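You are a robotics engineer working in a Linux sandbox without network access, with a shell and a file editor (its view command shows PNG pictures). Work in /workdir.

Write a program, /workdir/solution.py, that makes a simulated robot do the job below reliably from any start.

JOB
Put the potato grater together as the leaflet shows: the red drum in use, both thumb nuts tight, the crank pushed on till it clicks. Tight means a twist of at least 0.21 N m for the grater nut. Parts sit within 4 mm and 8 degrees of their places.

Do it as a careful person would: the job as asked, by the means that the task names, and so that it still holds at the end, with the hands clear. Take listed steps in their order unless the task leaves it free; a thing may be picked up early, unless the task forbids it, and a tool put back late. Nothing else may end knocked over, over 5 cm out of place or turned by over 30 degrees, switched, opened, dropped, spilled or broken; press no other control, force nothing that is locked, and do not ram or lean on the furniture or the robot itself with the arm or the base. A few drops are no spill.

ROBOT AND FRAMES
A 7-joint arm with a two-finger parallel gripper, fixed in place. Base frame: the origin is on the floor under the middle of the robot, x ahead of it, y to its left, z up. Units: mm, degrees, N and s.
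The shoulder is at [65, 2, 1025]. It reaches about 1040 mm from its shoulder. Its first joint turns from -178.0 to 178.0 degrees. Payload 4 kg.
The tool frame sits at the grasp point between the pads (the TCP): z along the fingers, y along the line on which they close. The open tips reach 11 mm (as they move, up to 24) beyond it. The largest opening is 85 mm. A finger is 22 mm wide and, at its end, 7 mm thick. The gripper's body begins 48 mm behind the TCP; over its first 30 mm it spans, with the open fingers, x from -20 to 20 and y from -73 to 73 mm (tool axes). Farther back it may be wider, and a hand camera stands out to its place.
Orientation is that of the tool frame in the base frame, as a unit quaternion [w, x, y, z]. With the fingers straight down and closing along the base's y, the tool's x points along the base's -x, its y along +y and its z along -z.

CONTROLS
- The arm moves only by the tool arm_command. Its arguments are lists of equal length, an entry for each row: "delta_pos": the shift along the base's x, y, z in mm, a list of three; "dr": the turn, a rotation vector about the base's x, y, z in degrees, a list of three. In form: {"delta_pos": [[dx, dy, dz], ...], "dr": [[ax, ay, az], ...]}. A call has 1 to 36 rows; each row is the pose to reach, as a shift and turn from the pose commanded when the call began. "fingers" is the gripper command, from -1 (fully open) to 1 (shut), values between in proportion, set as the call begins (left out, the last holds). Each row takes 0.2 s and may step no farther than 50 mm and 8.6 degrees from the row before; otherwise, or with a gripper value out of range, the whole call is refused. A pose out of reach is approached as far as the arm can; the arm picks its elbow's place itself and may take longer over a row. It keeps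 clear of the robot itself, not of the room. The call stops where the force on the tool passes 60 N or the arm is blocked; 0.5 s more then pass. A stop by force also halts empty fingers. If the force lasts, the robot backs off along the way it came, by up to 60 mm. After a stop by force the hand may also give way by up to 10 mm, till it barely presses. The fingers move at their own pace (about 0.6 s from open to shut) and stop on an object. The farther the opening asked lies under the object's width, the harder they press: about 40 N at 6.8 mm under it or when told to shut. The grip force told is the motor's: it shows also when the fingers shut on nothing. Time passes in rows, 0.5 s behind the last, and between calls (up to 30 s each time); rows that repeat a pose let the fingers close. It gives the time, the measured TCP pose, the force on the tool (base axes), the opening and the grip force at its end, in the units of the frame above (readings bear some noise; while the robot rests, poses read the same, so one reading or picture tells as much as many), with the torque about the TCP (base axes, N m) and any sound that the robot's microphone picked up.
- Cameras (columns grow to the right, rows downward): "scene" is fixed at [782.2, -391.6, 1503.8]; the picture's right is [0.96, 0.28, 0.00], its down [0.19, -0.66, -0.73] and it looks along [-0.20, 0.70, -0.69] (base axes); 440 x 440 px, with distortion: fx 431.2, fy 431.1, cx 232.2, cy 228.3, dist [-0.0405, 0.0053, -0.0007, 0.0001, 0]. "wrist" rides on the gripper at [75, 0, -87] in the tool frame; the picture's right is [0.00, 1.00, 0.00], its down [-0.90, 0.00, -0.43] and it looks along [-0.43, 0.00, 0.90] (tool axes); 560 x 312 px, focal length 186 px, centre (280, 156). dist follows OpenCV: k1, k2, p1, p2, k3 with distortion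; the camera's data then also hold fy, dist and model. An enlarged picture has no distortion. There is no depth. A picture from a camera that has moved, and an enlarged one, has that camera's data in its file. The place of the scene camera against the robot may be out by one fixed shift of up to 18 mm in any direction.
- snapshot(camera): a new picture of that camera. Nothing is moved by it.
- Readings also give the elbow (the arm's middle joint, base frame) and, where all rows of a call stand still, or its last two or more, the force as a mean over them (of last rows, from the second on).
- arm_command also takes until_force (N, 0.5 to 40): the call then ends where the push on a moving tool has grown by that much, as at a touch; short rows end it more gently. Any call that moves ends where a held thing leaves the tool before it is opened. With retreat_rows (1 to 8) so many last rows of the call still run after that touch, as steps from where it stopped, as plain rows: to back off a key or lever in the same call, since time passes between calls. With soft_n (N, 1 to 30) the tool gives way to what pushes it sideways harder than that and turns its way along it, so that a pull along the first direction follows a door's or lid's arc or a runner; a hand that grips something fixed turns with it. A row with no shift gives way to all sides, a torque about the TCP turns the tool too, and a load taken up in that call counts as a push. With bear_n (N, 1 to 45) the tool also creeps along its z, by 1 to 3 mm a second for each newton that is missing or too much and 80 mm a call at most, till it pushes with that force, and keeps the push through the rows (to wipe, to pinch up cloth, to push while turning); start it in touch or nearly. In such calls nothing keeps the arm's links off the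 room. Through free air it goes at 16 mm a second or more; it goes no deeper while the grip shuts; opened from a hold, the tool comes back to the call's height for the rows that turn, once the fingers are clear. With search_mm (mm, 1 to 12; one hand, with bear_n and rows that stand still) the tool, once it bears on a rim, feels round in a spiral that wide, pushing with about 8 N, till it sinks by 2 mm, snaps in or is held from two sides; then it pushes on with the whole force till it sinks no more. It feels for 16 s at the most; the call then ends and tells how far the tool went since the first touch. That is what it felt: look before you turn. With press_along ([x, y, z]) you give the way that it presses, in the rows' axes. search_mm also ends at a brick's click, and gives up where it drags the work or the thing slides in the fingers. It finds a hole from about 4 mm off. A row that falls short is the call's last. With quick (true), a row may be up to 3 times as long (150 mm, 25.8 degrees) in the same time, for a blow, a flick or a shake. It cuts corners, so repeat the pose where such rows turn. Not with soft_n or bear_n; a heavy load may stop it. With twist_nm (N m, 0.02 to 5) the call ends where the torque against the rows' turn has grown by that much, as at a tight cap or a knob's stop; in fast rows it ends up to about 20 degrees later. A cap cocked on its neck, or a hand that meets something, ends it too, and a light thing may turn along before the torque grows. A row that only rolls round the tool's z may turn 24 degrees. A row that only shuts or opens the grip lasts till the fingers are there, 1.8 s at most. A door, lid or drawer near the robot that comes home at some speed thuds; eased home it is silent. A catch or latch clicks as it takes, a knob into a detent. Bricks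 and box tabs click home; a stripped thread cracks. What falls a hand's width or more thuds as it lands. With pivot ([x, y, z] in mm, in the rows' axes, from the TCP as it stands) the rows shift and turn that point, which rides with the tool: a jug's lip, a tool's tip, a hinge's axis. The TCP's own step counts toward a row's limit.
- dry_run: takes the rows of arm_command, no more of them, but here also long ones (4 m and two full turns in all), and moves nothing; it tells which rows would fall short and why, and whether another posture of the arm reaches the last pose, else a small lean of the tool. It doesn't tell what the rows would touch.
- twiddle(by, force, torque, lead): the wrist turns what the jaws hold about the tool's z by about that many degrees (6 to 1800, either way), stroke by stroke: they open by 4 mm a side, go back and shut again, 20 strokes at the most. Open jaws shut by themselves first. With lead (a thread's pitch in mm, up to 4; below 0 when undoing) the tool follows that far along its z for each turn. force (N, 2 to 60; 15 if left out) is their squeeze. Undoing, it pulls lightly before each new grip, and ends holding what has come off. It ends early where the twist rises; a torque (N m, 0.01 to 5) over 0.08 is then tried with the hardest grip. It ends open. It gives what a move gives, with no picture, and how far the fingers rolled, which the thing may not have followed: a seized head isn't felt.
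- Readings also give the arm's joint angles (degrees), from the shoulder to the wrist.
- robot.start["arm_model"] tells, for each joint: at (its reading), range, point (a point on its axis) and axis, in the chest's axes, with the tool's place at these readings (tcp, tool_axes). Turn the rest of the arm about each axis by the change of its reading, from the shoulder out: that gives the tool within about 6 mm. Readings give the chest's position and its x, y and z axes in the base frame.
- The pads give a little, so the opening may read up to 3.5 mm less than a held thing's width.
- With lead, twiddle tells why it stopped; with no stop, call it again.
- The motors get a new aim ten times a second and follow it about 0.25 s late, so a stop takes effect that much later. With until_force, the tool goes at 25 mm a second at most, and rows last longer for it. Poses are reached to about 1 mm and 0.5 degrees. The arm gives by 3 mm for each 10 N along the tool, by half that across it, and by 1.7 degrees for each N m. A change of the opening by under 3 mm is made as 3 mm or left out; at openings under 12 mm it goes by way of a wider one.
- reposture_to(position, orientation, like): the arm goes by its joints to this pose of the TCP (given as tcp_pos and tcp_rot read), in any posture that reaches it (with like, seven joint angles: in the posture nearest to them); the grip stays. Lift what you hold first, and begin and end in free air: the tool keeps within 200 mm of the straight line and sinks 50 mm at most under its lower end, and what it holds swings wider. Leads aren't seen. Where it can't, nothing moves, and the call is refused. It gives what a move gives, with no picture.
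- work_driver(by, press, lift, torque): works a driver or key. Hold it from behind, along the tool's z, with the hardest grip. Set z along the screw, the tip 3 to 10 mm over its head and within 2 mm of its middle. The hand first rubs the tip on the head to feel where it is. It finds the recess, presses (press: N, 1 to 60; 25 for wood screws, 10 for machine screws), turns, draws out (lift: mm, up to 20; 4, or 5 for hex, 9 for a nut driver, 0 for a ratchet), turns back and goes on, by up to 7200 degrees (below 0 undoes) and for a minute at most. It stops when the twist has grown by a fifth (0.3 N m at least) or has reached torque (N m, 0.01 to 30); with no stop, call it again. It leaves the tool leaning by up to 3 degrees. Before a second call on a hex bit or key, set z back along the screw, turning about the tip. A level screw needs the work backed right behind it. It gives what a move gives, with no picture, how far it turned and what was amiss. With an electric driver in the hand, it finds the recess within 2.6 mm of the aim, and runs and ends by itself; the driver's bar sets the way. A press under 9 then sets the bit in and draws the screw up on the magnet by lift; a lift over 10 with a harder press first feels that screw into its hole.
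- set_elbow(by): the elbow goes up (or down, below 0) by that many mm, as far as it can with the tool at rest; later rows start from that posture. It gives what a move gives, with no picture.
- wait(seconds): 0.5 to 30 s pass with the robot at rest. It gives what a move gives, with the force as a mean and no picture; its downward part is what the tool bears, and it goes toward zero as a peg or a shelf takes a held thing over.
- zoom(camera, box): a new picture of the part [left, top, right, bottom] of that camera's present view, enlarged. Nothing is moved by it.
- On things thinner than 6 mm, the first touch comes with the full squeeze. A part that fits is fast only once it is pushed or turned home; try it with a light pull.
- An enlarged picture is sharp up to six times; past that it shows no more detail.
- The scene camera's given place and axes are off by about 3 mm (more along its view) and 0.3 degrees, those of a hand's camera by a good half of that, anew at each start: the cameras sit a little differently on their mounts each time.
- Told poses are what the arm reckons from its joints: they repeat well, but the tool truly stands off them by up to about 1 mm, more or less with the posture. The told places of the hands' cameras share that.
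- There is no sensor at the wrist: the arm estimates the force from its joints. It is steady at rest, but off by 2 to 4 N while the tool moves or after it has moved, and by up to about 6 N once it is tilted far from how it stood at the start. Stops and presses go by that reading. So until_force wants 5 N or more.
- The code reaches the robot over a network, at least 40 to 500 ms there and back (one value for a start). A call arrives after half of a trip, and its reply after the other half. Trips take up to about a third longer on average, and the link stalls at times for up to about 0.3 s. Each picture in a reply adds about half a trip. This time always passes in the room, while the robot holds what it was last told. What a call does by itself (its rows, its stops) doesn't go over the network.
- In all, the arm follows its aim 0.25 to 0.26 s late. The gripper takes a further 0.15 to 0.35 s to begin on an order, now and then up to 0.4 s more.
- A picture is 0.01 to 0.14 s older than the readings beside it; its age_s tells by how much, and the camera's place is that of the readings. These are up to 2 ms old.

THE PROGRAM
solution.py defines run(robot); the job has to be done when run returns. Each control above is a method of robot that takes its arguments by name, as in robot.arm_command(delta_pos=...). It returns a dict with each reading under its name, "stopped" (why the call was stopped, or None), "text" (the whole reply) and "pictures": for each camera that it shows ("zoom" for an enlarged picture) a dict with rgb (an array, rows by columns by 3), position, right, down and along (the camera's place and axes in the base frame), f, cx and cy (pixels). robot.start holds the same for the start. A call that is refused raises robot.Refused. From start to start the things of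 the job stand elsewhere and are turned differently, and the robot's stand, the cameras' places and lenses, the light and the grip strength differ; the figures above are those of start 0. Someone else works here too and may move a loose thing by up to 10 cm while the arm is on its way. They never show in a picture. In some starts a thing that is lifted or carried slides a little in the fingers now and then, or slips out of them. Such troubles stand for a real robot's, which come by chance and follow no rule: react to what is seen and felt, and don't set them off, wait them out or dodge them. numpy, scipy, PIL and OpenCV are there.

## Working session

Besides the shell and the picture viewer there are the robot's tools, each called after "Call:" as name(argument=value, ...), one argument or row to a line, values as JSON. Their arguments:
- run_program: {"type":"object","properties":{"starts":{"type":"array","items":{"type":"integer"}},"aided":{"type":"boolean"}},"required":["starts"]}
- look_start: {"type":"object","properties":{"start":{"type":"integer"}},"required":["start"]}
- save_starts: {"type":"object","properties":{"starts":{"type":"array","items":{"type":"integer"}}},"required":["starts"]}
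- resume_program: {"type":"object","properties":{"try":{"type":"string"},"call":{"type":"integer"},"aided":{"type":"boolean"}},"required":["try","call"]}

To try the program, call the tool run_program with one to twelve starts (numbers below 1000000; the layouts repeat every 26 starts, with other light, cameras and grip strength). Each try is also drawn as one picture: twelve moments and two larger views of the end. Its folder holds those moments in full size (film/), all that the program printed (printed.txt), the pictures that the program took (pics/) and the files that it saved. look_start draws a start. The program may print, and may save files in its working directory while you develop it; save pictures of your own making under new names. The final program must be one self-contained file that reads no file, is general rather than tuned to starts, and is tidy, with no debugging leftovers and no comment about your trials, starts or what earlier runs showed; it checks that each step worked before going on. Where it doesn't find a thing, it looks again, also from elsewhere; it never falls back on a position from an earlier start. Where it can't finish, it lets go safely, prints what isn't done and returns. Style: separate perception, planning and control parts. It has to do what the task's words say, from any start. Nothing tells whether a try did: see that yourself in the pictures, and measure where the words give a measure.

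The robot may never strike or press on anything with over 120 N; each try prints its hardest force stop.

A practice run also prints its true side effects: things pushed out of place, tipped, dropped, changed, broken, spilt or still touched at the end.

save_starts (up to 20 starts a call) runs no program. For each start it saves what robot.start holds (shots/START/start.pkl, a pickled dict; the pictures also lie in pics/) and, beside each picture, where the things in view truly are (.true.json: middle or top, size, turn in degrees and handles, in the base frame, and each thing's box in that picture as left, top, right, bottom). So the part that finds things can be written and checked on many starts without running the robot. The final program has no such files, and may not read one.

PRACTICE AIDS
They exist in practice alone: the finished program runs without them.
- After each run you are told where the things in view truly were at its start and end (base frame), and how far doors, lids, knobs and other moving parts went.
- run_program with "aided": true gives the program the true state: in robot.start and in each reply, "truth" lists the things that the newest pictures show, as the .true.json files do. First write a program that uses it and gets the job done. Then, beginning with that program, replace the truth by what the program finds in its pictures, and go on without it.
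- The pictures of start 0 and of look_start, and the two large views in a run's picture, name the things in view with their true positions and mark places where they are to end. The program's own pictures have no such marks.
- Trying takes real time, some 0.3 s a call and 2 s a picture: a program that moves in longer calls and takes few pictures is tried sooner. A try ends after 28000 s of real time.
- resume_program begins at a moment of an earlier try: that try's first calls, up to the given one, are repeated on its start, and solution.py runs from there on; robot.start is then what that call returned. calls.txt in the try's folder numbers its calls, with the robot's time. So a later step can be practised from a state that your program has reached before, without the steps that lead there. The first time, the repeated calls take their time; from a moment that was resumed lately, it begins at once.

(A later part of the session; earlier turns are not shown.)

```bash
cd /workdir && cat src/f_plan.py
```

```text
# ======================================================================================
# Planning
# ======================================================================================

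DOWN = np.diag([-1.0, 1.0, -1.0])


def ramp(value, fine, limit):
    """0 while a value is fine, 1 at its limit, and without end beyond."""
    share = np.maximum((value - fine) / (limit - fine), 0)
    return np.where(share > 1, np.inf, share ** 2)


class Kinematics:
    """The arm with its elbow up. A posture lists azimuth, shoulder, elbow and the three wrist angles."""

    def __init__(self, start):
        model = start["arm_model"]
        points = np.array(model["point"], float)
        self.shoulder = np.r_[points[0, :2], points[1, 2]] + start["chest position"]
        self.upper, self.fore, self.hand = (np.linalg.norm(a - b) for a, b in (
            (points[1], points[3]), (points[3], points[5]), (points[5], model["tcp"])))
        self.longest = self.upper + self.fore - 9

    def polar(self, point):
        return float(np.linalg.norm(point[:2] - self.shoulder[:2])), heading(point - self.shoulder)

    def postures(self, tools):
        """The postures for some tool poses, and the wrist's distances from the shoulder."""
        wrist = tools[:, :3, 3] - self.hand * tools[:, :3, 2] - self.shoulder
        reach = np.linalg.norm(wrist, axis=1)
        azimuth = np.arctan2(wrist[:, 1], wrist[:, 0])
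        elbow = np.arccos(np.clip((reach ** 2 - self.upper ** 2 - self.fore ** 2) / (2 * self.upper * self.fore), -1, 1))
        shoulder = np.arccos(wrist[:, 2] / reach) - np.arctan2(self.fore * np.sin(elbow), self.upper + self.fore * np.cos(elbow))
        forearm = Rotation.from_euler("ZY", np.c_[azimuth, shoulder + elbow]).as_matrix()
        rest = forearm.transpose(0, 2, 1) @ tools[:, :3, :3]
        return np.degrees(np.c_[azimuth, shoulder, elbow, np.arctan2(rest[:, 1, 2], rest[:, 0, 2]),
                                np.arccos(rest[:, 2, 2].clip(-1, 1)), np.arctan2(-rest[:, 2, 1], rest[:, 2, 0])]), reach

    def posture(self, tool):
        return self.postures(tool[None])[0][0]

    def tool(self, posture):
        azimuth, shoulder, elbow, twist, bend, roll = posture
        upper = turn(Z, azimuth) @ turn(Y, shoulder)
        fore = upper @ turn(Y, elbow)
        hand = fore @ turn(Z, twist) @ turn(Y, bend) @ turn(Z, roll + 180)
        return pose(self.shoulder + self.upper * upper[:, 2] + self.fore * fore[:, 2] + self.hand * hand[:, 2], hand)

    def joints(self, tool):
        """The readings of the seven joints in that posture."""
        azimuth, shoulder, elbow, twist, bend, roll = self.posture(tool)
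        return [azimuth, shoulder, 0.0, elbow, -twist, bend, -roll]

    def strain(self, tools):
        """How awkward some tool poses are: 0 if easy, without end if out of reach."""
        postures, reach = self.postures(tools)
        _, _, elbow, twist, bend, roll = postures.T
        return (3 * ramp(reach, self.longest - 30, self.longest) + 3 * ramp(elbow, 130, 141) + 3 * ramp(-bend, -28, -10)
                + 2 * ramp(bend, 95, 111) + 2 * ramp(abs(twist), 50, 115) + 3 * ramp(abs(roll), 105, 155))

    def within_reach(self, tool):
        """The pose, moved on the level towards or away from the shoulder if the arm needs that."""
        wrist = tool[:3, 3] - self.hand * tool[:3, 2] - self.shoulder
        out = np.linalg.norm(wrist[:2])
        most = np.sqrt(max((self.longest - 4) ** 2 - wrist[2] ** 2, 0))
        return shifted(tool, np.r_[wrist[:2], 0] * (np.clip(out, 270, most) / out - 1))


def blend(a, b, share):
    return pose(a[:3, 3] + share * (b[:3, 3] - a[:3, 3]), from_rotvec(share * rotvec(b[:3, :3] @ a[:3, :3].T)) @ a[:3, :3])


def straight(a, b, mm, degrees=8.0):
    """Evenly spaced poses from just after a to b."""
    count = int(np.ceil(max(np.linalg.norm(b[:3, 3] - a[:3, 3]) / mm, turn_size(a, b) / degrees, 1e-6)))
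    return [blend(a, b, (k + 1) / count) for k in range(count)]


def cheapest(ease, further):
    """The least sum of a known cost and a further one that is worked out only where it may matter."""
    best = (np.inf, None, None)
    for k in np.argsort(ease):
        if ease[k] >= best[0] - 0.05:
            break
        cost, detail = further(k)
        if ease[k] + cost < best[0]:
            best = (ease[k] + cost, k, detail)
    return best


@dataclass(eq=False)
class Move:
    """Taking a thing at one tool pose, with the fingers opened so far, and putting it in a seat."""
    pick: np.ndarray
    opening: float
    hold: Hold
    seat: Seat
    goal: np.ndarray
    cost: float


@dataclass(eq=False)
class Load:
    """A thing in the hand: its pose in the tool frame as last measured, those in which it was gripped and came to rest
    after slides, the opening that it gives, the step that it is for, if any, and the tries to put it."""
    thing: Thing
    within: np.ndarray
    gripped: list
    width: float
    move: Move
    step: Seat
    tries: int = 0


class Ways:
    """The ways in which a thing can get to one of some seats, being put by on stands where that helps.
    Costs are first reckoned from the arm's reach alone. What is in the hand's way is looked at only along the
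    way that seems best, till that stays the best."""

    DETOUR = 7.0

    def __init__(self, planner, thing, seats, stands=(), held=None, ignored=()):
        kind, self.planner = thing.kind, planner
        self.things = planner.scene.others(thing, *ignored)
        self.holds = [held] * bool(held) + (kind.holds if stands or not held else [])
        self.finals, self.ends = len(seats), [*seats, *stands]
        self.starts = [Thing(thing.name, kind, where) for where in (thing.pose, *(stand.pose for stand in stands))]
        self.goals = [planner.goals(kind, end) for end in self.ends]
        tools, outlines = np.array([hold.tool for hold in self.holds]), np.array([hold.outline for hold in self.holds])
        self.put_ease = [planner.ease(goals, tools, outlines, end) + extras for end, (goals, extras) in zip(self.ends, self.goals)]
        first = np.zeros((len(tools), 1)) if held else planner.ease(thing.pose @ kind.twins, tools, outlines)
        self.take_ease = [first, *self.put_ease[self.finals:]]
        self.take = np.array([ease.min(1) for ease in self.take_ease]) + [hold.cost for hold in self.holds]
        self.put = np.array([ease.min(1) + end.cost for ease, end in zip(self.put_ease, self.ends)])
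        self.takes, self.puts = {}, {}
        if held:
            self.take[1:, 0] = self.take[0, 1:] = np.inf
            self.takes[0, 0] = None, held.width

    def likeliest(self):
        """The cost and the legs (start, hold, end) of the way that seems best."""
        rest = np.where(np.arange(len(self.ends)) < self.finals, 0, np.inf)
        for _ in range(3 if len(self.starts) > 1 else 0):
            rest[self.finals:] = self.DETOUR + (self.take[1:] + (self.put + rest[:, None]).min(0)).min(1)
        onward = (self.put + rest[:, None]).min(0)
        cost, start, legs = (self.take[0] + onward).min(), 0, []
        while np.isfinite(cost) and (start > 0 or not legs):
            hold = (self.take[start] + onward).argmin()
            legs.append((start, hold, (self.put[:, hold] + rest).argmin()))
            start = legs[-1][2] - self.finals + 1
        return cost, legs

    def check_take(self, start, h):
        if (start, h) not in self.takes:
            thing, hold = self.starts[start], self.holds[h]
            tools = thing.pose @ thing.kind.twins @ hold.tool
            cost, k, opening = cheapest(self.take_ease[start][h], lambda k: self.planner.pick_cost(thing, tools[k], hold, self.things))
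            self.take[start, h], self.takes[start, h] = cost + hold.cost, (tools[k or 0], opening)
        return self.take[start, h]

    def check_put(self, end, h):
        if (end, h) not in self.puts:
            seat, hold, goals = self.ends[end], self.holds[h], self.goals[end][0]
            cost, k, _ = cheapest(self.put_ease[end][h], lambda k: (self.planner.put_cost(goals[k] @ hold.tool, hold, seat, self.things), None))
            self.put[end, h], self.puts[end, h] = cost + seat.cost, goals[k or 0]
        return self.put[end, h]

    def first_move(self, limit=np.inf):
        """The first move of the best way, with the cost of the whole way, if that is under the limit."""
        move = None
        for tried in range(4000):
            cost, legs = self.likeliest()
            if cost >= limit - (0.1 + 0.01 * tried if move else 0):
                break
            cost = self.DETOUR * (len(legs) - 1)
            for start, hold, end in legs[:1] + legs[:0:-1]:
                cost += self.check_take(start, hold) if cost < limit else 0
                cost += self.check_put(end, hold) if cost < limit else 0
            if cost < limit:
                (_, hold, end), limit = legs[0], cost
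                move = Move(*self.takes[0, hold], self.holds[hold], self.ends[end], self.puts[end, hold], cost)
        return move


class Planner:
    BACK_OFF = 45.0
    RELEASE = 8.0
    TALLEST = 150.0
    TRIES = 3

    def __init__(self, scene, kinematics):
        self.scene, self.kinematics = scene, kinematics

    def ease(self, poses, tools, outlines, seat=None):
        """The cost of each hold on a thing in each of some poses, minding only the arm's reach and the table."""
        lean = np.degrees(np.arccos(np.clip(-tools[:, :3, 2] @ poses[:, 2, :3].T, -1, 1)))
        costs = (10 if seat and seat.engage else 6) * (lean / 66) ** 2 + 20 * ramp(lean, 60, 82)
        costs[(outlines @ poses[:, 2, :3].T).min(1) + poses[:, 2, 3] < self.scene.table + 1.2] = np.inf
        if seat and seat.name == "nut":
            costs[(tools[:, 2, 2] > -0.995) | (np.linalg.norm(tools[:, :2, 3], axis=1) > 2.5)] = np.inf
        if seat and seat.name == "crank":
            # Only a pad square behind its arm pushes it straight; and its hub should face the camera.
            costs[np.abs(tools[:, 2, 1]) < 0.98] = np.inf
            costs[tools[:, 0, 0] > 0] += 2
        holds, twins = np.nonzero(np.isfinite(costs))
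        if len(holds):
            at = poses[twins] @ tools[holds]
            costs[holds, twins] += self.kinematics.strain(at) + 0.3 * self.kinematics.strain(at @ pose(-self.BACK_OFF * Z))
        return costs

    def hand_room(self, tool, opening, things, backs=(0.0,), way=None):
        way = tool[:3, 2] if way is None else way
        room = 7.0
        for back in backs:
            room = self.scene.clearance(hand_solids(round(opening)), shifted(tool, -back * way), things, room)
            if room < 1:
                break
        return room

    @staticmethod
    def squeeze_cost(room):
        return float(4 * ramp(-room, -7, -1.2))

    def pick_cost(self, thing, tool, hold, things):
        """The cost of what is near the hand as it comes, closes and lifts, and the opening to come with."""
        room = self.hand_room(tool, hold.width, things, (0, 15, 35), -Z)
        best = (np.inf, None)
        for extra, cost in ((18, 0.0), (12, 0.6), (8, 1.5)) if room > 1.2 else ():
            opening = min(max(hold.width + extra, 16), 85)
            if self.hand_room(tool, opening, [thing], (0, 12, 25)) > 1.2:
                near = min(room, self.hand_room(tool, opening, things, (0, 12, 25, self.BACK_OFF)))
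                best = min(best, (cost + self.squeeze_cost(near), opening), key=lambda option: option[0])
                if near >= room:
                    break
        return best

    def put_cost(self, tool, hold, seat, things):
        room = self.hand_room(tool, hold.width, things, (0, 12, 25, 50), seat.way)
        if room > 1.2:
            room = min(room, self.hand_room(tool, hold.width + self.RELEASE, things, (0, 12, 25, self.BACK_OFF)) + 1)
        return self.squeeze_cost(room)

    @staticmethod
    def goals(kind, seat):
        """The poses that count as being in a seat, and what each costs."""
        if seat.name == "crank":
            angles = np.arange(-90, 91, 15)
            return np.array([seat.pose @ pose(rot=turn(Z, a)) for a in angles]), np.abs(angles) / 90
        return seat.pose @ kind.twins, 0.0

    def free_spots(self, thing, count):
        """Level places near the arm's easy reach with room to put a thing down."""
        scene, shoulder = self.scene, self.kinematics.shoulder
        grid = np.array([shoulder + turn(Z, azimuth) @ (out, 0, 0)
                         for out in range(350, 720, 15) for azimuth in np.arange(-180, 180, 1.5)])
        grid = grid[scene.inside_rim(grid) > 40]
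        grid[:, 2], edge = scene.table, scene.inside_rim(grid) - 25
        for board in scene.others():
            if board.name.endswith("board") or board is scene.base:
                inside = (board.shape.high[:2] - np.abs(apply(inverse(board.pose), grid)[:, :2])).min(1)
                grid[inside > 0, 2] += BOARD_TOP
                edge = np.minimum(edge, -inside if board is scene.base else np.abs(inside))
        points = np.vstack([apply(other.pose, np.vstack([other.shape.wire, other.shape.skin_at]))
                            for other in scene.others(thing)])
        away = cKDTree(points[points[:, 2] > scene.table + BOARD_TOP + 3, :2]).query(grid[:, :2])[0]
        size = min(thing.shape.radius, 45)
        merit = np.where(edge > 0.85 * size + 4, np.minimum(away, 90 + 0.1 * away), 0)
        merit = merit - np.abs(np.linalg.norm(grid[:, :2] - shoulder[:2], axis=1) - 530) / 12
        spots = []
        while len(spots) < count and merit.max() > size:
            spots.append(grid[merit.argmax()])
            merit[np.linalg.norm(grid - spots[-1], axis=1) < 90] = 0
        return spots

    def stands(self, thing):
        """Seats in which a thing can be put by: those that the boards have for it, and free spots."""
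        scene, kind = self.scene, thing.kind
        seats = [seat.on(board) for name, part, seat in STANDS if thing.name.endswith(part)
                 for board in scene.named(name) if board.pose is not None]
        for spot, up in itertools.product(self.free_spots(thing, 3), kind.rests):
            lying = abs(up[2]) < 1
            steps = 12 if lying else 0 if kind.topples else 6 if kind.spin else 1
            for yaw in 30 * np.arange(steps):
                rot = turn(Z, yaw) @ turn_between(up, Z)
                under = (*(rot @ kind.shape.middle)[:2], (kind.shape.corners @ up).min())
                seats.append(Seat("spot", pose(spot - under, rot), cost=5.0 * (lying and not kind.spin)))
        return [seat for seat in seats
                if scene.clearance(kind.shape, shifted(seat.pose, 6 * Z), scene.others(thing, seat.carrier), 6) > 5]

    def next_move(self, thing, seat, held=None, ignored=()):
        """The move that puts a thing in its seat, or else the one that puts it by for a better grip."""
        move = Ways(self, thing, [seat], (), held, ignored).first_move()
        if move and move.cost < Ways.DETOUR + 1:
            return move
        return Ways(self, thing, [seat], self.stands(thing), held, ignored).first_move(move.cost if move else np.inf) or move

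    def aside(self, thing, held=None, clear_of=()):
        """The cheapest move that puts a thing by, if it can be well away from some points."""
        def away(stand, points):
            return min((np.linalg.norm(apply(stand.pose, thing.shape.middle) - point) for point in points), default=np.inf)

        stands = [stand for stand in self.stands(thing) if held or away(stand, [thing.middle]) > 50]
        stands = [replace(stand, cost=stand.cost + max(170 - away(stand, clear_of), 0) / 3) for stand in stands]
        return Ways(self, thing, stands, (), held).first_move() if stands else None

    def onward(self, load):
        """The move for a load: as planned, or planned anew if it has shifted or does not go in."""
        thing, move, hold = load.thing, load.move, Hold(inverse(load.within), load.width, 0)
        mm, degrees = thing.kind.apart(load.within, inverse(move.hold.tool))
        seat = move.seat.pattern.on(move.seat.carrier) if move.seat.carrier else move.seat
        if load.tries < self.TRIES and mm < 3 and degrees < 5 and np.allclose(seat.pose, move.seat.pose):
            return move
        if load.tries < self.TRIES and load.step:
            move = self.next_move(thing, load.step.on(self.scene.base), hold)
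            if move:
                return move
        return self.aside(thing, hold)

    def in_the_way(self, thing, seat, move):
        """The loose parts that lean on a thing, lie where it is to go, or make it much harder to fit."""
        scene = self.scene

        def gap(other, *poses):
            raised = Thing(other.name, other.kind, shifted(other.pose, 300 * Z))
            return min(scene.clearance(thing.shape, shifted(where, 300 * Z), [raised], 150) for where in poses)

        near = [other for other in scene.loose_parts(thing) if gap(other, thing.pose, seat.pose) < 150]
        found = [other for other in near if gap(other, seat.pose, shifted(seat.pose, -25 * seat.way)) < 3
                 or (gap(other, thing.pose) < 3 and other.tilt > max(8, thing.tilt))]
        if near and not found and (move is None or move.cost > 14):
            free = self.next_move(thing, seat, ignored=near)
            if free and (move is None or free.cost < move.cost - 12):
                direct = Ways(self, thing, [seat], ignored=near).first_move() or free
                tools = [free.pick, direct.goal @ direct.hold.tool]
                found = [other for other in near if min(self.hand_room(tool, free.opening, [other], (0, 25, 50)) for tool in tools) < 4]
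        return found

    def room_along(self, tools, opening, load, enough):
        """The least room for the hand, and for what it holds, along some tool poses."""
        things = self.scene.others(load.thing if load else None)
        for tool in tools:
            enough = self.scene.clearance(hand_solids(round(opening)), tool, things, enough)
            if load:
                enough = self.scene.clearance(load.thing.shape, tool @ load.within, things, enough)
        return enough

    def swing(self, a, b, pace=42):
        """Tool poses from a to b along which the joints turn evenly, at a pace that swells and fades."""
        first, last = self.kinematics.posture(a), self.kinematics.posture(b)
        shares = np.linspace(0, 1, 25)
        tools = [self.kinematics.tool(first + share * (last - first)) for share in shares]
        rows = np.cumsum([0] + [max(np.linalg.norm(p[:3, 3] - q[:3, 3]) / pace, turn_size(p, q) / 7.4, 1e-6)
                                for p, q in zip(tools, tools[1:])])
        paces = np.r_[0.4, np.ones(int(rows[-1])), 0.4]
        marks = np.interp(np.cumsum(paces) / paces.sum() * rows[-1], rows, shares)
        return [self.kinematics.tool(first + share * (last - first)) for share in marks[:-1]] + [b]

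    def arch(self, tools, opening, load, room):
        """The tool poses, raised into one hump that leaves so much room."""
        def raised(tool, height):
            return self.kinematics.within_reach(shifted(tool, (height - tool[2, 3]) * Z)) if height > tool[2, 3] + 3 else tool

        def lowest(tool):
            heights = tool[2, 3] + np.arange(0, 290, 18)
            return next((h for h in heights if self.room_along([raised(tool, h)], opening, load, room) >= room), heights[-1])

        heights = ndimage.maximum_filter1d([lowest(tool) for tool in tools], 3)
        heights = np.minimum(np.maximum.accumulate(heights), np.maximum.accumulate(heights[::-1])[::-1])
        rows = np.arange(len(tools))
        return list(map(raised, tools, (heights - 22 * np.abs(rows[:, None] - rows)).max(1)))

    def hazard(self, tools, load):
        """How bad a way is: for the arm's reach, and for the load if it fell from high up or near the table's rim."""
        tools = np.array(tools)
        hazard = np.isinf(self.kinematics.strain(tools)).sum()
        if load:
            places = (tools @ load.within)[:, :3] @ np.r_[load.thing.shape.middle, 1]
            hazard += np.exp(-self.scene.inside_rim(places) / (60 + places[:, 2] - self.scene.table)).sum()
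        return hazard

    def route(self, a, b, opening, load=None):
        """Tool poses from a to b, as low as leaves room, and round tall things where that is safer than over them."""
        distance = np.linalg.norm(a[:3, 3] - b[:3, 3])
        far = distance > 60 or turn_size(a, b) > 20
        room = 28 if far else min(self.room_along([a, b], opening, load, 13) - 1, 12)
        level, ways = [a] + self.swing(a, b, 28 if load else 40), []
        bows = np.sin(np.linspace(0, np.pi, len(level))) ** 2
        for bulge in (0, -60, 60, -120, 120, -180, 180):
            if abs(bulge) < 8 * len(level) and (not ways or self.hazard(ways[0], load)):
                outward = [unit((tool[:3, 3] - self.kinematics.shoulder) * (1, 1, 0)) for tool in level]
                bowed = [self.kinematics.within_reach(shifted(tool, bulge * bow * out)) if abs(bulge * bow) > 1 else tool
                         for tool, bow, out in zip(level, bows, outward)]
                over = self.arch(bowed, opening, load, room)
                up = straight(a, over[0], 28) + [over[0]] if over[0] is not a else []
                down = [over[-1]] + straight(over[-1], b, 28) if over[-1] is not b else []
                ways.append(up + over[1:] + down)
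        return min(ways, key=lambda way: self.hazard(way, load))

    def poke(self, thing, point, way, *left_out):
        """A tool pose in which the tips of the shut fingers, leaning back, reach to a point of a thing from one side."""
        vertices = hand_solids(0).vertices
        tips, tools = vertices[vertices[:, 2] > tip_reach(0) - 8], []
        for lean, roll in itertools.product((22, 32, 42), (0, 90, 180, 270)):
            rot = turn(np.cross(way, Z), lean) @ turn(Z, heading(way) + roll) @ DOWN
            ahead = tips @ rot.T @ way
            tools.append(pose(point - rot @ tips[ahead > ahead.max() - 0.1].mean(0), rot))
        things = self.scene.others(thing, *left_out)
        best = cheapest(self.kinematics.strain(np.array(tools)),
                        lambda k: (self.squeeze_cost(self.hand_room(tools[k], 0, things, (0, 10, 20), way)), None))[1]
        return None if best is None else tools[best]

    def clear_distance(self, thing, goal, seat, least):
        """How far before its goal a thing has to be to have good room, there and above."""
        things = self.scene.others(thing)
        tight = [back for back in np.arange(least, 150, 6) if seat.way[2] < -0.5 or back == least
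                 if self.scene.clearance(thing.shape, shifted(goal, -back * seat.way), things, 12) < 12]
        return max(tight) + 6 if tight else least

    def lookout(self, azimuth, side):
        """A tool pose high above the table, fingers down, with the camera turned to one side."""
        return pose(self.kinematics.shoulder + turn(Z, azimuth) @ (560, 0, 65), turn(Z, azimuth + (90 * side or 180)) @ DOWN)

    def calibration_poses(self, mount, target, start):
        """Tool poses that look at a point from the left and from the right, upright and leaning."""
        azimuth, tools = self.kinematics.polar(target)[1], []
        first = np.sign(self.kinematics.posture(start)[5]) or 1
        for yaw, lean in ((100, 0), (100, 25), (0, 0), (-100, 25), (-100, 0)):
            options = []
            for less, distance in itertools.product((0, 20, 40), (260, 290, 320, 350)):
                rot = turn(Z, azimuth + 180 - first * np.sign(yaw) * (abs(yaw) - less)) @ turn(Y, lean) @ DOWN
                ray = unit((-0.5, 0, 1)) if not lean else unit((-1, 0, 1))
                options.append(pose(target - rot @ (mount[:3, 3] + distance * ray), rot))
            free = [tool for tool, strain in zip(options, self.kinematics.strain(np.array(options)))
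                    if strain < 3 and self.room_along([tool], 85, None, 35) >= 35
                    and apply(tool, hand_solids(85).vertices)[:, 2].min() > self.scene.table + self.TALLEST + 25]
            tools += free[:1]
        return tools

    def viewpoints(self, mount, target, radius, start, left_out=(), count=2):
        """Tool poses, fingers down, from which the camera sees a ball well and from different sides."""
        things = [thing for thing in self.scene.others(*left_out) if not thing.name.endswith("board")]
        azimuth, distance = self.kinematics.polar(target)[1], max(215, 2.2 * radius)
        tools, costs = [], []
        for yaw, ahead, aside, scale in itertools.product(range(-120, 121, 30), (22, 38), (-0.6, -0.3, 0, 0.3, 0.6), (1, 1.3, 1.7)):
            rot = turn(Z, azimuth + 180 + yaw) @ DOWN
            ray = unit((-np.sin(np.radians(ahead)), aside, np.cos(np.radians(ahead))))
            if ahead > 30 or abs(aside) < 0.1:
                tools.append(pose(target - rot @ (mount[:3, 3] + scale * distance * ray), rot))
                costs.append(5 * (scale - 1) + abs(aside))
        tools = np.array(tools)
        eyes = (tools @ mount)[:, :3, 3]
        postures = self.kinematics.postures(tools)[0]
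        costs = np.array(costs) + self.kinematics.strain(tools)
        spots = target + 0.6 * radius * spread_directions(14) * (1, 1, 0.4)
        chosen, here = [], self.kinematics.posture(start)

        def hindrance(k):
            if self.room_along([tools[k]], 85, None, 35) < 35:
                return np.inf, None
            hidden = hand_solids(85, False).hides(apply(inverse(tools[k]), spots), mount[:3, 3])
            for thing in things:
                back = inverse(thing.pose)
                hidden |= thing.shape.hides(apply(back, spots + 0.5 * radius * unit(eyes[k] - spots)), apply(back, eyes[k]))
            return 6 * hidden.mean(), None

        for _ in range(count):
            travel = np.abs(postures - here).max(1) / 60
            k = cheapest(costs + travel, hindrance)[1]
            if k is None:
                break
            chosen.append(tools[k])
            here = postures[k]
            apart = np.degrees(np.arccos(np.clip(unit(eyes - target) @ unit(eyes[k] - target), -1, 1)))
            costs = costs + 8 * np.maximum(1 - apart / 42, 0)
        return chosen
```

```bash
cd /workdir && cat src/g_arm.py && sed -n 1,260p src/h_job.py
```

```text
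# ======================================================================================
# Control
# ======================================================================================

class Setback(Exception):
    """A step did not go as planned; it can be tried again after a new look."""


class SeatGone(Setback):
    """The base or board that a thing is to go on is not where it was."""


class Unseen(Setback):
    """A thing is nowhere on the table, as far as the camera can tell."""


class Arm:
    """The robot's calls, in terms of tool poses."""

    def __init__(self, robot, start):
        self.robot, self.clicks = robot, 0
        self.note(start)
        picture = start["pictures"]["wrist"]
        self.mount = inverse(self.tool) @ camera_pose(picture)
        self.focal, self.centre = picture["f"], np.array([picture["cx"], picture["cy"]])
        self.frame = np.array(picture["rgb"].shape[1::-1], float)

    def note(self, reply):
        self.reply, self.opening = reply, float(np.clip(reply["width"], 0, 85))
        self.tool = pose(reply["tcp_pos"], Rotation.from_quat(np.roll(reply["tcp_rot"], -1)).as_matrix())
        self.clicks += any(line.startswith("heard") and ("snap" in line or "click" in line) for line in reply["text"].splitlines())
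        return reply["stopped"]

    def call(self, name, **arguments):
        """Makes a call and gives why it was stopped, if it was."""
        try:
            return self.note(getattr(self.robot, name)(**arguments))
        except self.robot.Refused as refusal:
            raise Setback(f"{name} was refused: {refusal}") from refusal

    def follow(self, tools, **options):
        rows = [self.tool]
        for tool in tools:
            rows += straight(rows[-1], tool, 48, 8.4)
        for part in np.array_split(np.array(rows[1:]), (len(rows) - 2) // 32 + 1):
            part = np.array(straight(self.tool, part[0], 48, 8.4) + list(part[1:]))
            stopped = self.call("arm_command", delta_pos=(part[:, :3, 3] - self.tool[:3, 3]).tolist(),
                                dr=[rotvec(row[:3, :3] @ self.tool[:3, :3].T).tolist() for row in part], **options)
            if stopped:
                return stopped
        return None

    def line(self, tool, pace=20.0, **options):
        return self.follow(straight(self.tool, tool, pace, pace / 4) + [tool], **options)

    def roll(self, degrees):
        """Turns the tool about its own z."""
        angles = np.linspace(0, degrees, int(abs(degrees) / 20) + 2)[1:]
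        for part in np.array_split(angles, len(angles) // 8 + 1):
            steps = np.outer(part - part[0] + angles[0], self.tool[:3, 2])
            self.call("arm_command", delta_pos=np.zeros_like(steps).tolist(), dr=steps.tolist())

    def distance(self, tool):
        return float(np.linalg.norm(self.tool[:3, 3] - tool[:3, 3]))

    def stay(self, rows=1, **options):
        return self.call("arm_command", delta_pos=[[0, 0, 0]] * rows, dr=[[0, 0, 0]] * rows, **options)

    def open_to(self, width):
        self.stay(fingers=float(np.clip(1 - width / 42.5, -1, 1)))

    def enlarged(self, corner, size):
        corner = np.clip(corner, 0, self.frame - size)
        reply = self.robot.zoom(camera="wrist", box=[*corner.tolist(), *(corner + size).tolist()])
        return reply["pictures"]["zoom"]

    def picture_of(self, points):
        """An enlarged picture that holds the points."""
        local = apply(inverse(self.tool @ self.mount), points)
        pixels = np.clip(local[:, :2] / np.maximum(local[:, 2:], 20) * self.focal + self.centre, 0, self.frame)
        size = self.frame * np.clip(((pixels.max(0) - pixels.min(0)) / self.frame).max(), 1 / 6, 1)
        return self.enlarged((pixels.min(0) + pixels.max(0) - size) / 2, size)

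    def wide_picture(self):
        """A sharp picture of all that the camera sees beyond the fingers."""
        size = self.frame * 3 / 8
        return stitch([self.enlarged(np.array([left, top]), size)
                       for left in (self.frame[0] / 2 - size[0], self.frame[0] / 2) for top in (0, size[1])])
class Mover:
    """Moves the hand, and what it holds, through free air."""

    def __init__(self, arm, planner):
        self.arm, self.planner, self.kinematics = arm, planner, planner.kinematics
        self.load = None

    def check(self, stopped):
        if self.load and self.arm.opening < 1.2:
            raise Setback(f"the {self.load.thing.name} slipped out")
        if stopped:
            raise Setback(stopped)

    def travel(self, tool):
        """Goes to a pose by a free way, with the elbow up."""
        arm = self.arm
        self.check(arm.follow(self.planner.route(arm.tool, tool, arm.opening, self.load)))
        if abs(arm.reply["joint angles"][2]) > 20:
            self.check(arm.call("set_elbow", by=120))
        if arm.distance(tool) > 2.5 or turn_size(arm.tool, tool) > 1.5:
            self.check(arm.line(tool))
        if arm.distance(tool) > 6 or turn_size(arm.tool, tool) > 4:
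            raise Setback("the arm fell short")

    def shift(self, by, pace=10):
        self.check(self.arm.line(self.kinematics.within_reach(shifted(self.arm.tool, by)), pace))

    def back_off(self):
        self.shift(-Planner.BACK_OFF * self.arm.tool[:3, 2])

    def reposture(self, tool):
        """Rises to the height of a pose and goes there in the posture that the arm works in."""
        arm = self.arm
        self.shift(max(tool[2, 3] + 40 - arm.tool[2, 3], 0) * Z, 40)
        high = shifted(tool, 30 * Z)
        self.check(arm.call("reposture_to", position=high[:3, 3].tolist(), like=self.kinematics.joints(high),
                            orientation=np.roll(Rotation.from_matrix(high[:3, :3]).as_quat(), 1).tolist()))

    def cramped(self):
        """Whether the joints are far from the posture that the arm works in."""
        return np.abs(np.array(self.arm.reply["joint angles"]) - self.kinematics.joints(self.arm.tool)).max() > 45


class Watcher:
    """Takes the camera to where it can see, and keeps the scene up to date."""

    def __init__(self, mover, start):
        self.mover, self.arm, self.planner, self.scene = mover, mover.arm, mover.planner, mover.planner.scene
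        self.facing = table_bearing(start["pictures"]["scene"], mover.kinematics.shoulder)

    def view(self, picture):
        return View(picture, self.arm.tool, self.arm.opening, self.scene.camera)

    def view_of(self, shape, where, margin):
        corners = apply(where, shape.corners)
        return self.view(self.arm.picture_of(np.vstack([corners + margin * way for way in (X, Y, -X, -Y)])))

    def view_around(self, point, radius):
        return self.view(self.arm.picture_of(point + circle(radius, 0, sides=12)))

    def sweep(self, side):
        """Wide views from a ring high above the table."""
        views = []
        for offset in np.arange(-45, 56, 20):
            tool = self.planner.lookout(self.facing + side * offset, side)
            if self.scene.table is not None:
                self.mover.travel(tool)
            elif views:
                self.mover.check(self.arm.follow(self.planner.swing(self.arm.tool, tool)))
            else:
                self.mover.reposture(tool)
            views.append(self.view(self.arm.wide_picture()))
        return views

    def survey(self):
        """Finds the table and all that is on it."""
        scene = self.scene
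        views = self.sweep(1)
        scene.camera.balance_on_table([view.rgb for view in views])
        scene.find_table(views)
        if not scene.find_base(views):
            views += self.sweep(-1)
            scene.find_table(views)
            if not scene.find_base(views):
                raise Setback("the base is not to be seen")
        self.facing = self.planner.kinematics.polar(scene.base.middle)[1]
        leaflet = scene.named("leaflet")[0]
        scene.find(leaflet, views)
        scene.calibrate(self.views_of_base())
        views += self.sweep(-1)
        scene.find_table(views)
        scene.find(leaflet, views)
        scene.find_missing(views)
        scene.find_missing(views)

    def views_of_base(self):
        base, views = self.scene.base, []
        for tool in self.planner.calibration_poses(self.arm.mount, base.middle, self.arm.tool):
            self.mover.travel(tool)
            views.append(self.view_of(base.shape, base.pose, 8))
        return views

    def look_at(self, target, radius, *left_out):
        """Goes in turn to two places from which a ball shows well."""
        for tool in self.planner.viewpoints(self.arm.mount, target, radius, self.arm.tool, left_out):
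            self.mover.travel(tool)
            if self.arm.opening < 80 and not self.mover.load:
                self.arm.open_to(85)
            yield

    def inspect(self, thing):
        """Looks at a thing from two sides, and checks what stands around it. Gives the close views, if it is there."""
        scene, close, wide = self.scene, [], []
        for _ in self.look_at(thing.middle, thing.shape.radius, thing):
            close.append(self.view_of(thing.shape, thing.pose, 14))
            wide.append(self.view_around(thing.middle - 10 * Z, 140))
        if close and scene.find_near(thing, close, thing.pose):
            scene.square_up(thing, close)
            scene.find_again(scene.review(wide, thing), wide)
            return close
        thing.pose = None
        if wide:
            scene.find_again(scene.review(wide) + [thing], wide)
        return None

    def inspect_crank(self, crank, seat):
        """Gives close views of the crank, if it shows on its shaft."""
        scene, hub, close, wide = self.scene, apply(seat.pose, 30 * Z), [], []
        for _ in self.look_at(hub, 65, crank):
            close.append(self.view_around(hub, 95))
            wide.append(self.view_of(scene.base.shape, scene.base.pose, 15))
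        if close:
            scene.refit_base(wide)
        return close if close and scene.find_on_shaft(crank, close, seat.pattern.on(scene.base)) else None

    def tipped_out(self, block, seat, outward):
        """How far a block shows to lie outward of its seat."""
        middle = apply(seat.pose, block.shape.middle)
        views = [self.view_around(middle, 40) for _ in self.look_at(middle + 9 * outward, 12, block)]
        return float((block.middle - middle) @ outward) if views and self.scene.find_on_plate(block, views, seat) else 0.0

    def doubtful_steps(self):
        """Looks the grater over, and gives the steps whose parts do not show in their seats any more."""
        scene, base, steps = self.scene, self.scene.base, []
        views = [self.view_of(base.shape, base.pose, 50) for _ in self.look_at(base.middle + 30 * Z, 140)]
        scene.refit_base(views)
        for step, thing in scene.fitted.items():
            fit = scene.fit(thing, views, give=(2, 2, 2, 3, 3, 3))
            short, aside, degrees = step.on(base).misfit(Thing(thing.name, thing.kind, fit.pose))
            if fit.shown > 2 and (max(fit.edges, fit.quality) < 0.5 or np.hypot(short, aside) > 4 or degrees > 8):
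                steps.append(step)
        return steps

    def seek_below(self, thing, point):
        """Seeks a thing that fell from a point."""
        target = np.r_[point[:2], self.scene.table + 30]
        views = [self.view_around(target, 170) for _ in self.look_at(target, 110)]
        if views:
            self.scene.find_again(self.scene.review(views) + [thing], views)

    def seek_all(self, side):
        """Looks the whole table over for things that have gone."""
        scene, views = self.scene, self.sweep(side)
        held = [self.mover.load.thing] if self.mover.load else []
        if scene.fit(scene.base, views).quality < scene.FOUND:
            scene.find_base(views)
        scene.find_again(scene.review(views) + [t for t in scene.things if t.pose is None and t not in held], views)

    def locate(self, thing):
        """Makes sure where a thing is, seeking all over the table if it has gone. Gives close views of it."""
        for side in (1, -1, 0):
            for _ in range(2):
                views = thing.pose is not None and self.inspect(thing)
                if views:
                    return views
            if side:
                thing.pose = None
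                self.seek_all(side)
        raise Unseen(f"the {thing.name} is not to be seen")

    def measure_load(self):
        """Measures how the held thing sits in the fingers. Gives whether it could."""
        load, tool = self.mover.load, self.arm.tool
        corners = np.vstack([apply(tool @ within, load.thing.shape.corners) for within in load.gripped])
        picture = self.arm.picture_of(np.vstack([corners + way for way in (*circle(8, 0, sides=4), -20 * Z)]))
        fit, slid = self.scene.fit_held(load.thing, load.gripped, self.view(picture))
        if fit.quality > 0.45:
            load.within = inverse(tool) @ fit.pose
            load.gripped += [load.within] * slid
        return fit.quality > 0.45

    def sight(self, seat, goal):
        """The goal as the camera sees it from here, or None if the seat does not show where it should."""
        carrier, load = seat.carrier, self.mover.load
        if carrier is None:
            return goal
        held = Thing("held", load.thing.kind, self.arm.tool @ load.within)
        fit = refine(carrier.shape, carrier.pose, [self.view_around(goal[:3, 3], 75)], self.scene.others(carrier) + [held],
                     3, (2, 2, 1.5, 0.25, 0.25, 1))
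        if fit.edges > 0.5:
            return fit.pose @ inverse(carrier.pose) @ goal
        return goal if fit.shown < 1 else None


class Fitter:
    """Takes things and puts them in their seats."""

    THREAD, PITCH, PLAY = 6.5, 1.0, 1.5

    def __init__(self, watcher):
        self.watcher, self.mover, self.arm = watcher, watcher.mover, watcher.arm
        self.planner, self.scene = watcher.planner, watcher.scene
        self.fast, self.pushes = set(), 0

    def reach_down(self, tool):
        """Brings the open fingers gently from where they are backed off to a pose."""
        arm, above = self.arm, tool @ pose(-Planner.BACK_OFF * Z)
        if arm.follow([above] + straight(above, tool, 5) + [tool], until_force=9) and arm.distance(tool) > 2.5:
            arm.line(above)
            raise Setback("the fingers met something on their way")

    def grip(self, thing, move, views, step=None):
        arm, scene, before = self.arm, self.scene, thing.pose
        arm.open_to(move.opening)
        self.mover.travel(move.pick @ pose(-Planner.BACK_OFF * Z))
        view = self.watcher.view_of(thing.shape, before, 12)
        if scene.fit(thing, [view], give=(2, 2, 2, 3, 3, 3)).quality < 0.5:
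            raise Setback(f"the {thing.name} has been moved")
        now = scene.fit(thing, views + [view], 2).pose
        self.reach_down(shifted(move.pick, apply(now @ inverse(before), move.pick[:3, 3]) - move.pick[:3, 3]))
        arm.open_to(0)
        if not -6 < arm.opening - move.hold.width < 4 or arm.opening < 1.2:
            arm.open_to(move.opening)
            self.mover.back_off()
            raise Setback(f"the fingers did not close on the {thing.name}")
        within = inverse(move.hold.tool)
        self.mover.load, thing.pose = Load(thing, within, [within], arm.opening, move, step), None

    def take(self, thing, move, views, step=None, out=Z):
        """Grips a thing and draws it out of its place."""
        arm = self.arm
        self.grip(thing, move, views, step)
        if arm.line(shifted(arm.tool, 14 * out), 4, until_force=10) and arm.opening > 1.2:
            self.let_go()
            self.mover.back_off()
            raise Setback(f"the {thing.name} is held fast")
        self.mover.check(None)
        self.mover.shift(24 * out, 8)
        self.watcher.measure_load()

    def tool_for(self, move, goal, back):
        """The tool pose that brings the load to so far before a goal."""
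        load = self.mover.load
        if not load.thing.kind.spin:
            planned = move.goal @ move.hold.tool @ load.within
            goal = pose(goal[:3, 3], turn_between(planned[:3, 2], goal[:3, 2]) @ planned[:3, :3])
        return shifted(goal, -back * move.seat.way) @ inverse(load.within)

    def line_up(self, move):
        """Brings the load just before its seat, and gives the tool pose at which it will be home."""
```

```bash
cd /workdir && sed -n 260,560p src/h_job.py
```

```text
        """Brings the load just before its seat, and gives the tool pose at which it will be home."""
        seat, arm, load = move.seat, self.arm, self.mover.load
        low = seat.engage + 6
        high = self.planner.clear_distance(load.thing, move.goal, seat, low)
        self.mover.travel(self.tool_for(move, move.goal, high))
        for back in (high, low, low) if high > low + 12 else (low, low):
            if not self.watcher.measure_load() and seat.engage:
                raise Setback(f"it does not show how the {load.thing.name} sits in the fingers")
            seen = self.watcher.sight(seat, move.goal)
            if seen is None:
                raise SeatGone(f"the {seat.carrier.name} is not where it was")
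            tool = self.tool_for(move, seen, back)
            mm, degrees = load.thing.kind.apart(arm.tool @ load.within, tool @ load.within)
            if back == low and mm < 0.6 and degrees < 0.7:
                break
            if degrees > 7 or load.thing.kind.apart(load.within, inverse(move.hold.tool))[0] > 6:
                raise Setback(f"the {load.thing.name} has slid in the fingers")
            level = shifted(tool, seat.way * ((arm.tool[:3, 3] - tool[:3, 3]) @ seat.way))
            self.mover.check(arm.follow(straight(arm.tool, level, 6, 3) + [level] + straight(level, tool, 15) + [tool]))
        return self.tool_for(move, seen, 0)

    def short_of(self, home, seat):
        return float((home[:3, 3] - self.arm.tool[:3, 3]) @ seat.way)

    def withdraw(self, home, seat):
        self.mover.shift((self.short_of(home, seat) - seat.engage - 8) * seat.way, 6)
        raise Setback(f"the {self.mover.load.thing.name} does not go in")

    def slide_in(self, home, seat, enough, beyond=5):
        """Slides the load along its way till it is at most so far short of home, feeling for the seat if it catches."""
        arm, start = self.arm, shifted(home, -self.short_of(home, seat) * seat.way)
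        arm.follow([start] + straight(start, shifted(home, beyond * seat.way), 2.5), until_force=7)
        self.mover.check(None)
        if self.short_of(home, seat) > enough and seat.engage:
            arm.stay(3, bear_n=4 + 6 * self.mover.load.tries, search_mm=3, press_along=seat.way.tolist())
            self.mover.check(None)
            if self.short_of(home, seat) > max(enough, 0.25 * seat.engage):
                self.withdraw(home, seat)

    def push_on(self, home, seat):
        """Pushes the crank on till it clicks, then draws the drum, which gives way, back to the middle.
        A push that fails may shift the crank in the fingers, so it is gripped anew for the next, harder one."""
        arm, load, clicks = self.arm, self.mover.load, self.arm.clicks
        self.pushes += 1
        self.slide_in(home, seat, 1.5, 3)
        load.tries = max(load.tries, Planner.TRIES)
        for depth in np.arange(5, 11 + 3 * min(self.pushes, 4), 1.5):
            if arm.clicks > clicks or -np.dot(arm.reply["contact_force"], seat.way) > min(3 + 10 * self.pushes, 45):
                break
            self.mover.check(arm.line(shifted(home, depth * seat.way), 2))
        if arm.clicks == clicks:
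            self.withdraw(home, seat)
        self.fast.add(load.thing)
        for _ in range(3):
            if self.short_of(home, seat) < self.PLAY - 0.4:
                self.mover.check(arm.line(shifted(home, -self.PLAY * seat.way), 2))

    def centre(self, crank, seat, views):
        """Takes the crank where it hangs, and slides the drum to the middle by it."""
        short = seat.misfit(crank)[0]
        move = Ways(self.planner, crank, [Seat("shaft", crank.pose)]).first_move()
        if move:
            self.grip(crank, move, views)
            try:
                self.arm.line(shifted(self.arm.tool, short * seat.way), 1.5, until_force=10)
            finally:
                self.let_go()
            self.mover.back_off()

    def nudge(self, block, seat, outward):
        """Pushes a block, and the plate under it, back upright with the tips of the shut fingers."""
        arm, face = self.arm, apply(seat.pose, block.shape.middle) + block.shape.high[0] * outward
        tool = self.planner.poke(block, face, -outward, *self.scene.named("plate"), *self.scene.named("red drum"))
        if tool is not None:
            arm.open_to(0)
            self.mover.travel(shifted(tool, 20 * outward))
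            arm.line(tool, 2.5, until_force=7)
            self.mover.shift(20 * outward)

    def let_go(self):
        load, self.mover.load = self.mover.load, None
        self.scene.put(load.thing, self.arm.tool @ load.within)
        self.arm.open_to(max(load.width + Planner.RELEASE + 1.5, 16))

    def tighten(self, nut, seat):
        """Turns a nut that is between the fingers down its stud till the twist rises, well above what is asked."""
        arm, height = self.arm, seat.misfit(nut)[0]
        torques = [0.3, 0.3, 0.25, 0.25]
        for _ in range(7):
            turns = min(max(height, 0) / self.PITCH + 0.7, 4)
            stopped = arm.call("twiddle", by=360 * turns, lead=self.PITCH, torque=torques[0])
            nut.pose = shifted(seat.pose, max(height - turns * self.PITCH, 0) * Z if not stopped else 0 * Z)
            fit = refine(nut.shape, nut.pose, [self.watcher.view_of(nut.shape, nut.pose, 15)], [], 3, (1, 1, 4, 2, 2, 2))
            if fit.quality < 0.5:
                break
            nut.pose, height = fit.pose, seat.misfit(Thing(nut.name, nut.kind, fit.pose))[0]
            if stopped and "twist" in stopped and height < 1.5:
                self.fast.add(nut)
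                break
            if stopped:
                arm.call("twiddle", by=-200, lead=-self.PITCH)
            elif height < 0.7 and len(torques) > 1:
                torques.pop(0)
        self.mover.back_off()
        arm.roll(arm.reply["joint angles"][6])

    def tighten_again(self, nut, seat):
        hold = min(nut.kind.holds, key=lambda hold: hold.cost + hold.tool[2, 2])
        move = Ways(self.planner, nut, [seat], held=hold).first_move()
        if move is None:
            raise Setback("there is no room to turn the nut")
        tool = shifted(move.goal @ hold.tool, max(seat.misfit(nut)[0], 0) * Z)
        self.arm.open_to(hold.width + 12)
        self.mover.travel(tool @ pose(-Planner.BACK_OFF * Z))
        self.reach_down(tool)
        self.tighten(nut, seat)

    def put(self):
        """Puts the load where it is to go, or by if that fails."""
        load = self.mover.load
        move = self.planner.onward(load)
        load.tries += 1
        if move is None or load.tries > 6:
            return self.put_down()
        load.move, seat = move, move.seat
        home = self.line_up(move)
        if seat.name == "crank":
            self.push_on(home, seat)
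        else:
            self.slide_in(home, seat, 2.5 + self.THREAD * (seat.name == "nut"))
        if seat.name == "nut":
            self.mover.load, load.thing.pose = None, self.arm.tool @ load.within
            return self.tighten(load.thing, seat)
        self.let_go()
        return self.mover.back_off()

    def put_down(self):
        """Lowers the load, turned as it is, on to a free spot and lets it go."""
        arm, load = self.arm, self.mover.load
        at = arm.tool @ load.within
        lowest = np.r_[apply(at, load.thing.shape.middle)[:2], apply(at, load.thing.shape.corners)[:, 2].min()]
        for spot in self.planner.free_spots(load.thing, 1):
            with contextlib.suppress(Setback):
                self.mover.travel(shifted(arm.tool, spot + 40 * Z - lowest))
        drop = apply(arm.tool @ load.within, load.thing.shape.corners)[:, 2].min() - self.scene.table
        arm.line(shifted(arm.tool, -(drop + 10) * Z), 5, until_force=6)
        self.let_go()
        self.mover.back_off()


class Job:
    """Works through the leaflet's steps."""

    ROUNDS = 20

    def __init__(self, robot, start):
        self.arm, self.scene = Arm(robot, start), Scene()
        self.planner = Planner(self.scene, Kinematics(start))
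        self.mover = Mover(self.arm, self.planner)
        self.watcher = Watcher(self.mover, start)
        self.fitter = Fitter(self.watcher)

    def choose(self, step):
        """Of the parts that suit a step, the one that is easiest to fit."""
        seat = step.on(self.scene.base)

        def cost(thing):
            move = None if thing.pose is None else Ways(self.planner, thing, [seat]).first_move()
            return (thing.pose is None, move.cost if move else np.inf)

        things = [thing for thing in self.scene.named(step.name) if thing not in self.scene.fitted.values()]
        return things[0] if len(things) == 1 else min(things, key=cost)

    def fetch(self, thing, seat, views):
        """Takes the thing, or first one that is in its way."""
        move = self.planner.next_move(thing, seat)
        for other in self.planner.in_the_way(thing, seat, move):
            other_views = self.watcher.locate(other)
            aside = self.planner.aside(other, clear_of=[thing.middle, seat.pose[:3, 3]])
            if aside:
                return self.fitter.take(other, aside, other_views)
        if move is None:
            raise Setback(f"there is no way to take the {thing.name}")
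        short, aside, _ = seat.misfit(thing)
        return self.fitter.take(thing, move, views, seat.pattern, -seat.way if aside < 5 and abs(short) < seat.engage else Z)

    def centre_drum(self, step, crank):
        """Gives whether the crank shows on its shaft, after sliding the drum back if the push has shifted it."""
        for tries_left in (2, 1, 0):
            views = self.watcher.inspect_crank(crank, step.on(self.scene.base))
            seat = step.on(self.scene.base)
            if views and (abs(seat.misfit(crank)[0]) < 2.4 or not tries_left):
                return True
            if views:
                self.fitter.centre(crank, seat, views)
        return False

    def right_plates(self):
        """Sets upright the plates that the drum has tipped outward, by the blocks on them."""
        base = self.scene.base
        for step in [step for step in SEATS if step.name == "block"]:
            block, outward = self.scene.fitted[step], np.sign(step.pose[0, 3] - MID) * base.pose[:3, 0]
            for _ in range(2):
                if self.watcher.tipped_out(block, step.on(base), outward) < 2.3:
                    break
                self.fitter.nudge(block, step.on(base), outward)

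    def advance(self, step, thing):
        """Looks at how a step stands and does what comes next. Gives whether it is done."""
        if step.name == "crank" and thing in self.fitter.fast and not self.mover.load and self.centre_drum(step, thing):
            self.right_plates()
            return True
        if not self.mover.load:
            views, seat = self.watcher.locate(thing), step.on(self.scene.base)
            short, aside, degrees = seat.misfit(thing)
            fast = thing in self.fitter.fast or step.name not in ("nut", "crank")
            if np.hypot(short, aside) < 3 and degrees < 5 and fast:
                return True
            self.fitter.fast.discard(thing)
            if step.name == "nut" and short < Fitter.THREAD + 2 and aside < 3 and degrees < 10:
                self.fitter.tighten_again(thing, seat)
                return False
            self.fetch(thing, seat, views)
        self.fitter.put()
        return False

    def recover(self, setback):
        """Brings the hand clear after a setback, and seeks what has slipped out of it or has been moved."""
        arm, mover, load = self.arm, self.mover, self.mover.load
        arm.stay(2)
        lost, place = load and arm.opening < 1.2, arm.tool[:3, 3]
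        if lost:
            mover.load = None
        mover.shift(25 * Z)
        if mover.cramped():
            mover.reposture(self.planner.lookout(self.planner.kinematics.polar(place)[1], 0))
        if lost:
            self.watcher.seek_below(load.thing, place)
        elif isinstance(setback, SeatGone) and load.tries > 1:
            self.watcher.seek_all(1)

    def complete(self, step):
        thing, last, searches = self.choose(step), None, 0
        for _ in range(self.ROUNDS):
            try:
                if self.advance(step, thing):
                    self.scene.fitted[step] = thing
                    return
            except Setback as setback:
                last, searches = setback, searches + isinstance(setback, Unseen)
                if searches == 3:
                    break
                with contextlib.suppress(Setback):
                    self.recover(setback)
        raise Setback(last or f"the {step.name} does not sit")

    def check_all(self):
        """Looks the finished grater over. Parts that merely stand in it are put right; others are named."""
        doubtful = self.watcher.doubtful_steps()
        for step in [step for step in LOOSE_SEATS if step in doubtful]:
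            doubtful.remove(step)
            del self.scene.fitted[step]
            self.complete(step)
        print("The grater is put together.", *(f"The {step.name} may have shifted." for step in doubtful))

    def finish(self):
        """Leaves the hand empty, open and clear."""
        with contextlib.suppress(Setback):
            if self.mover.load:
                self.fitter.put_down()
        with contextlib.suppress(Setback):
            self.mover.shift(max(self.planner.lookout(0, 0)[2, 3] - self.arm.tool[2, 3], 0) * Z, 30)

    def run(self):
        try:
            self.watcher.survey()
            for step in SEATS:
                if step not in self.scene.fitted:
                    self.complete(step)
            self.check_all()
        except Setback as setback:
            left = [step.name for step in SEATS if step not in self.scene.fitted]
            print(f"Stopped, as {setback}. Not fitted: {', '.join(left)}.")
        self.finish()


def run(robot):
    Job(robot, robot.start).run()
```

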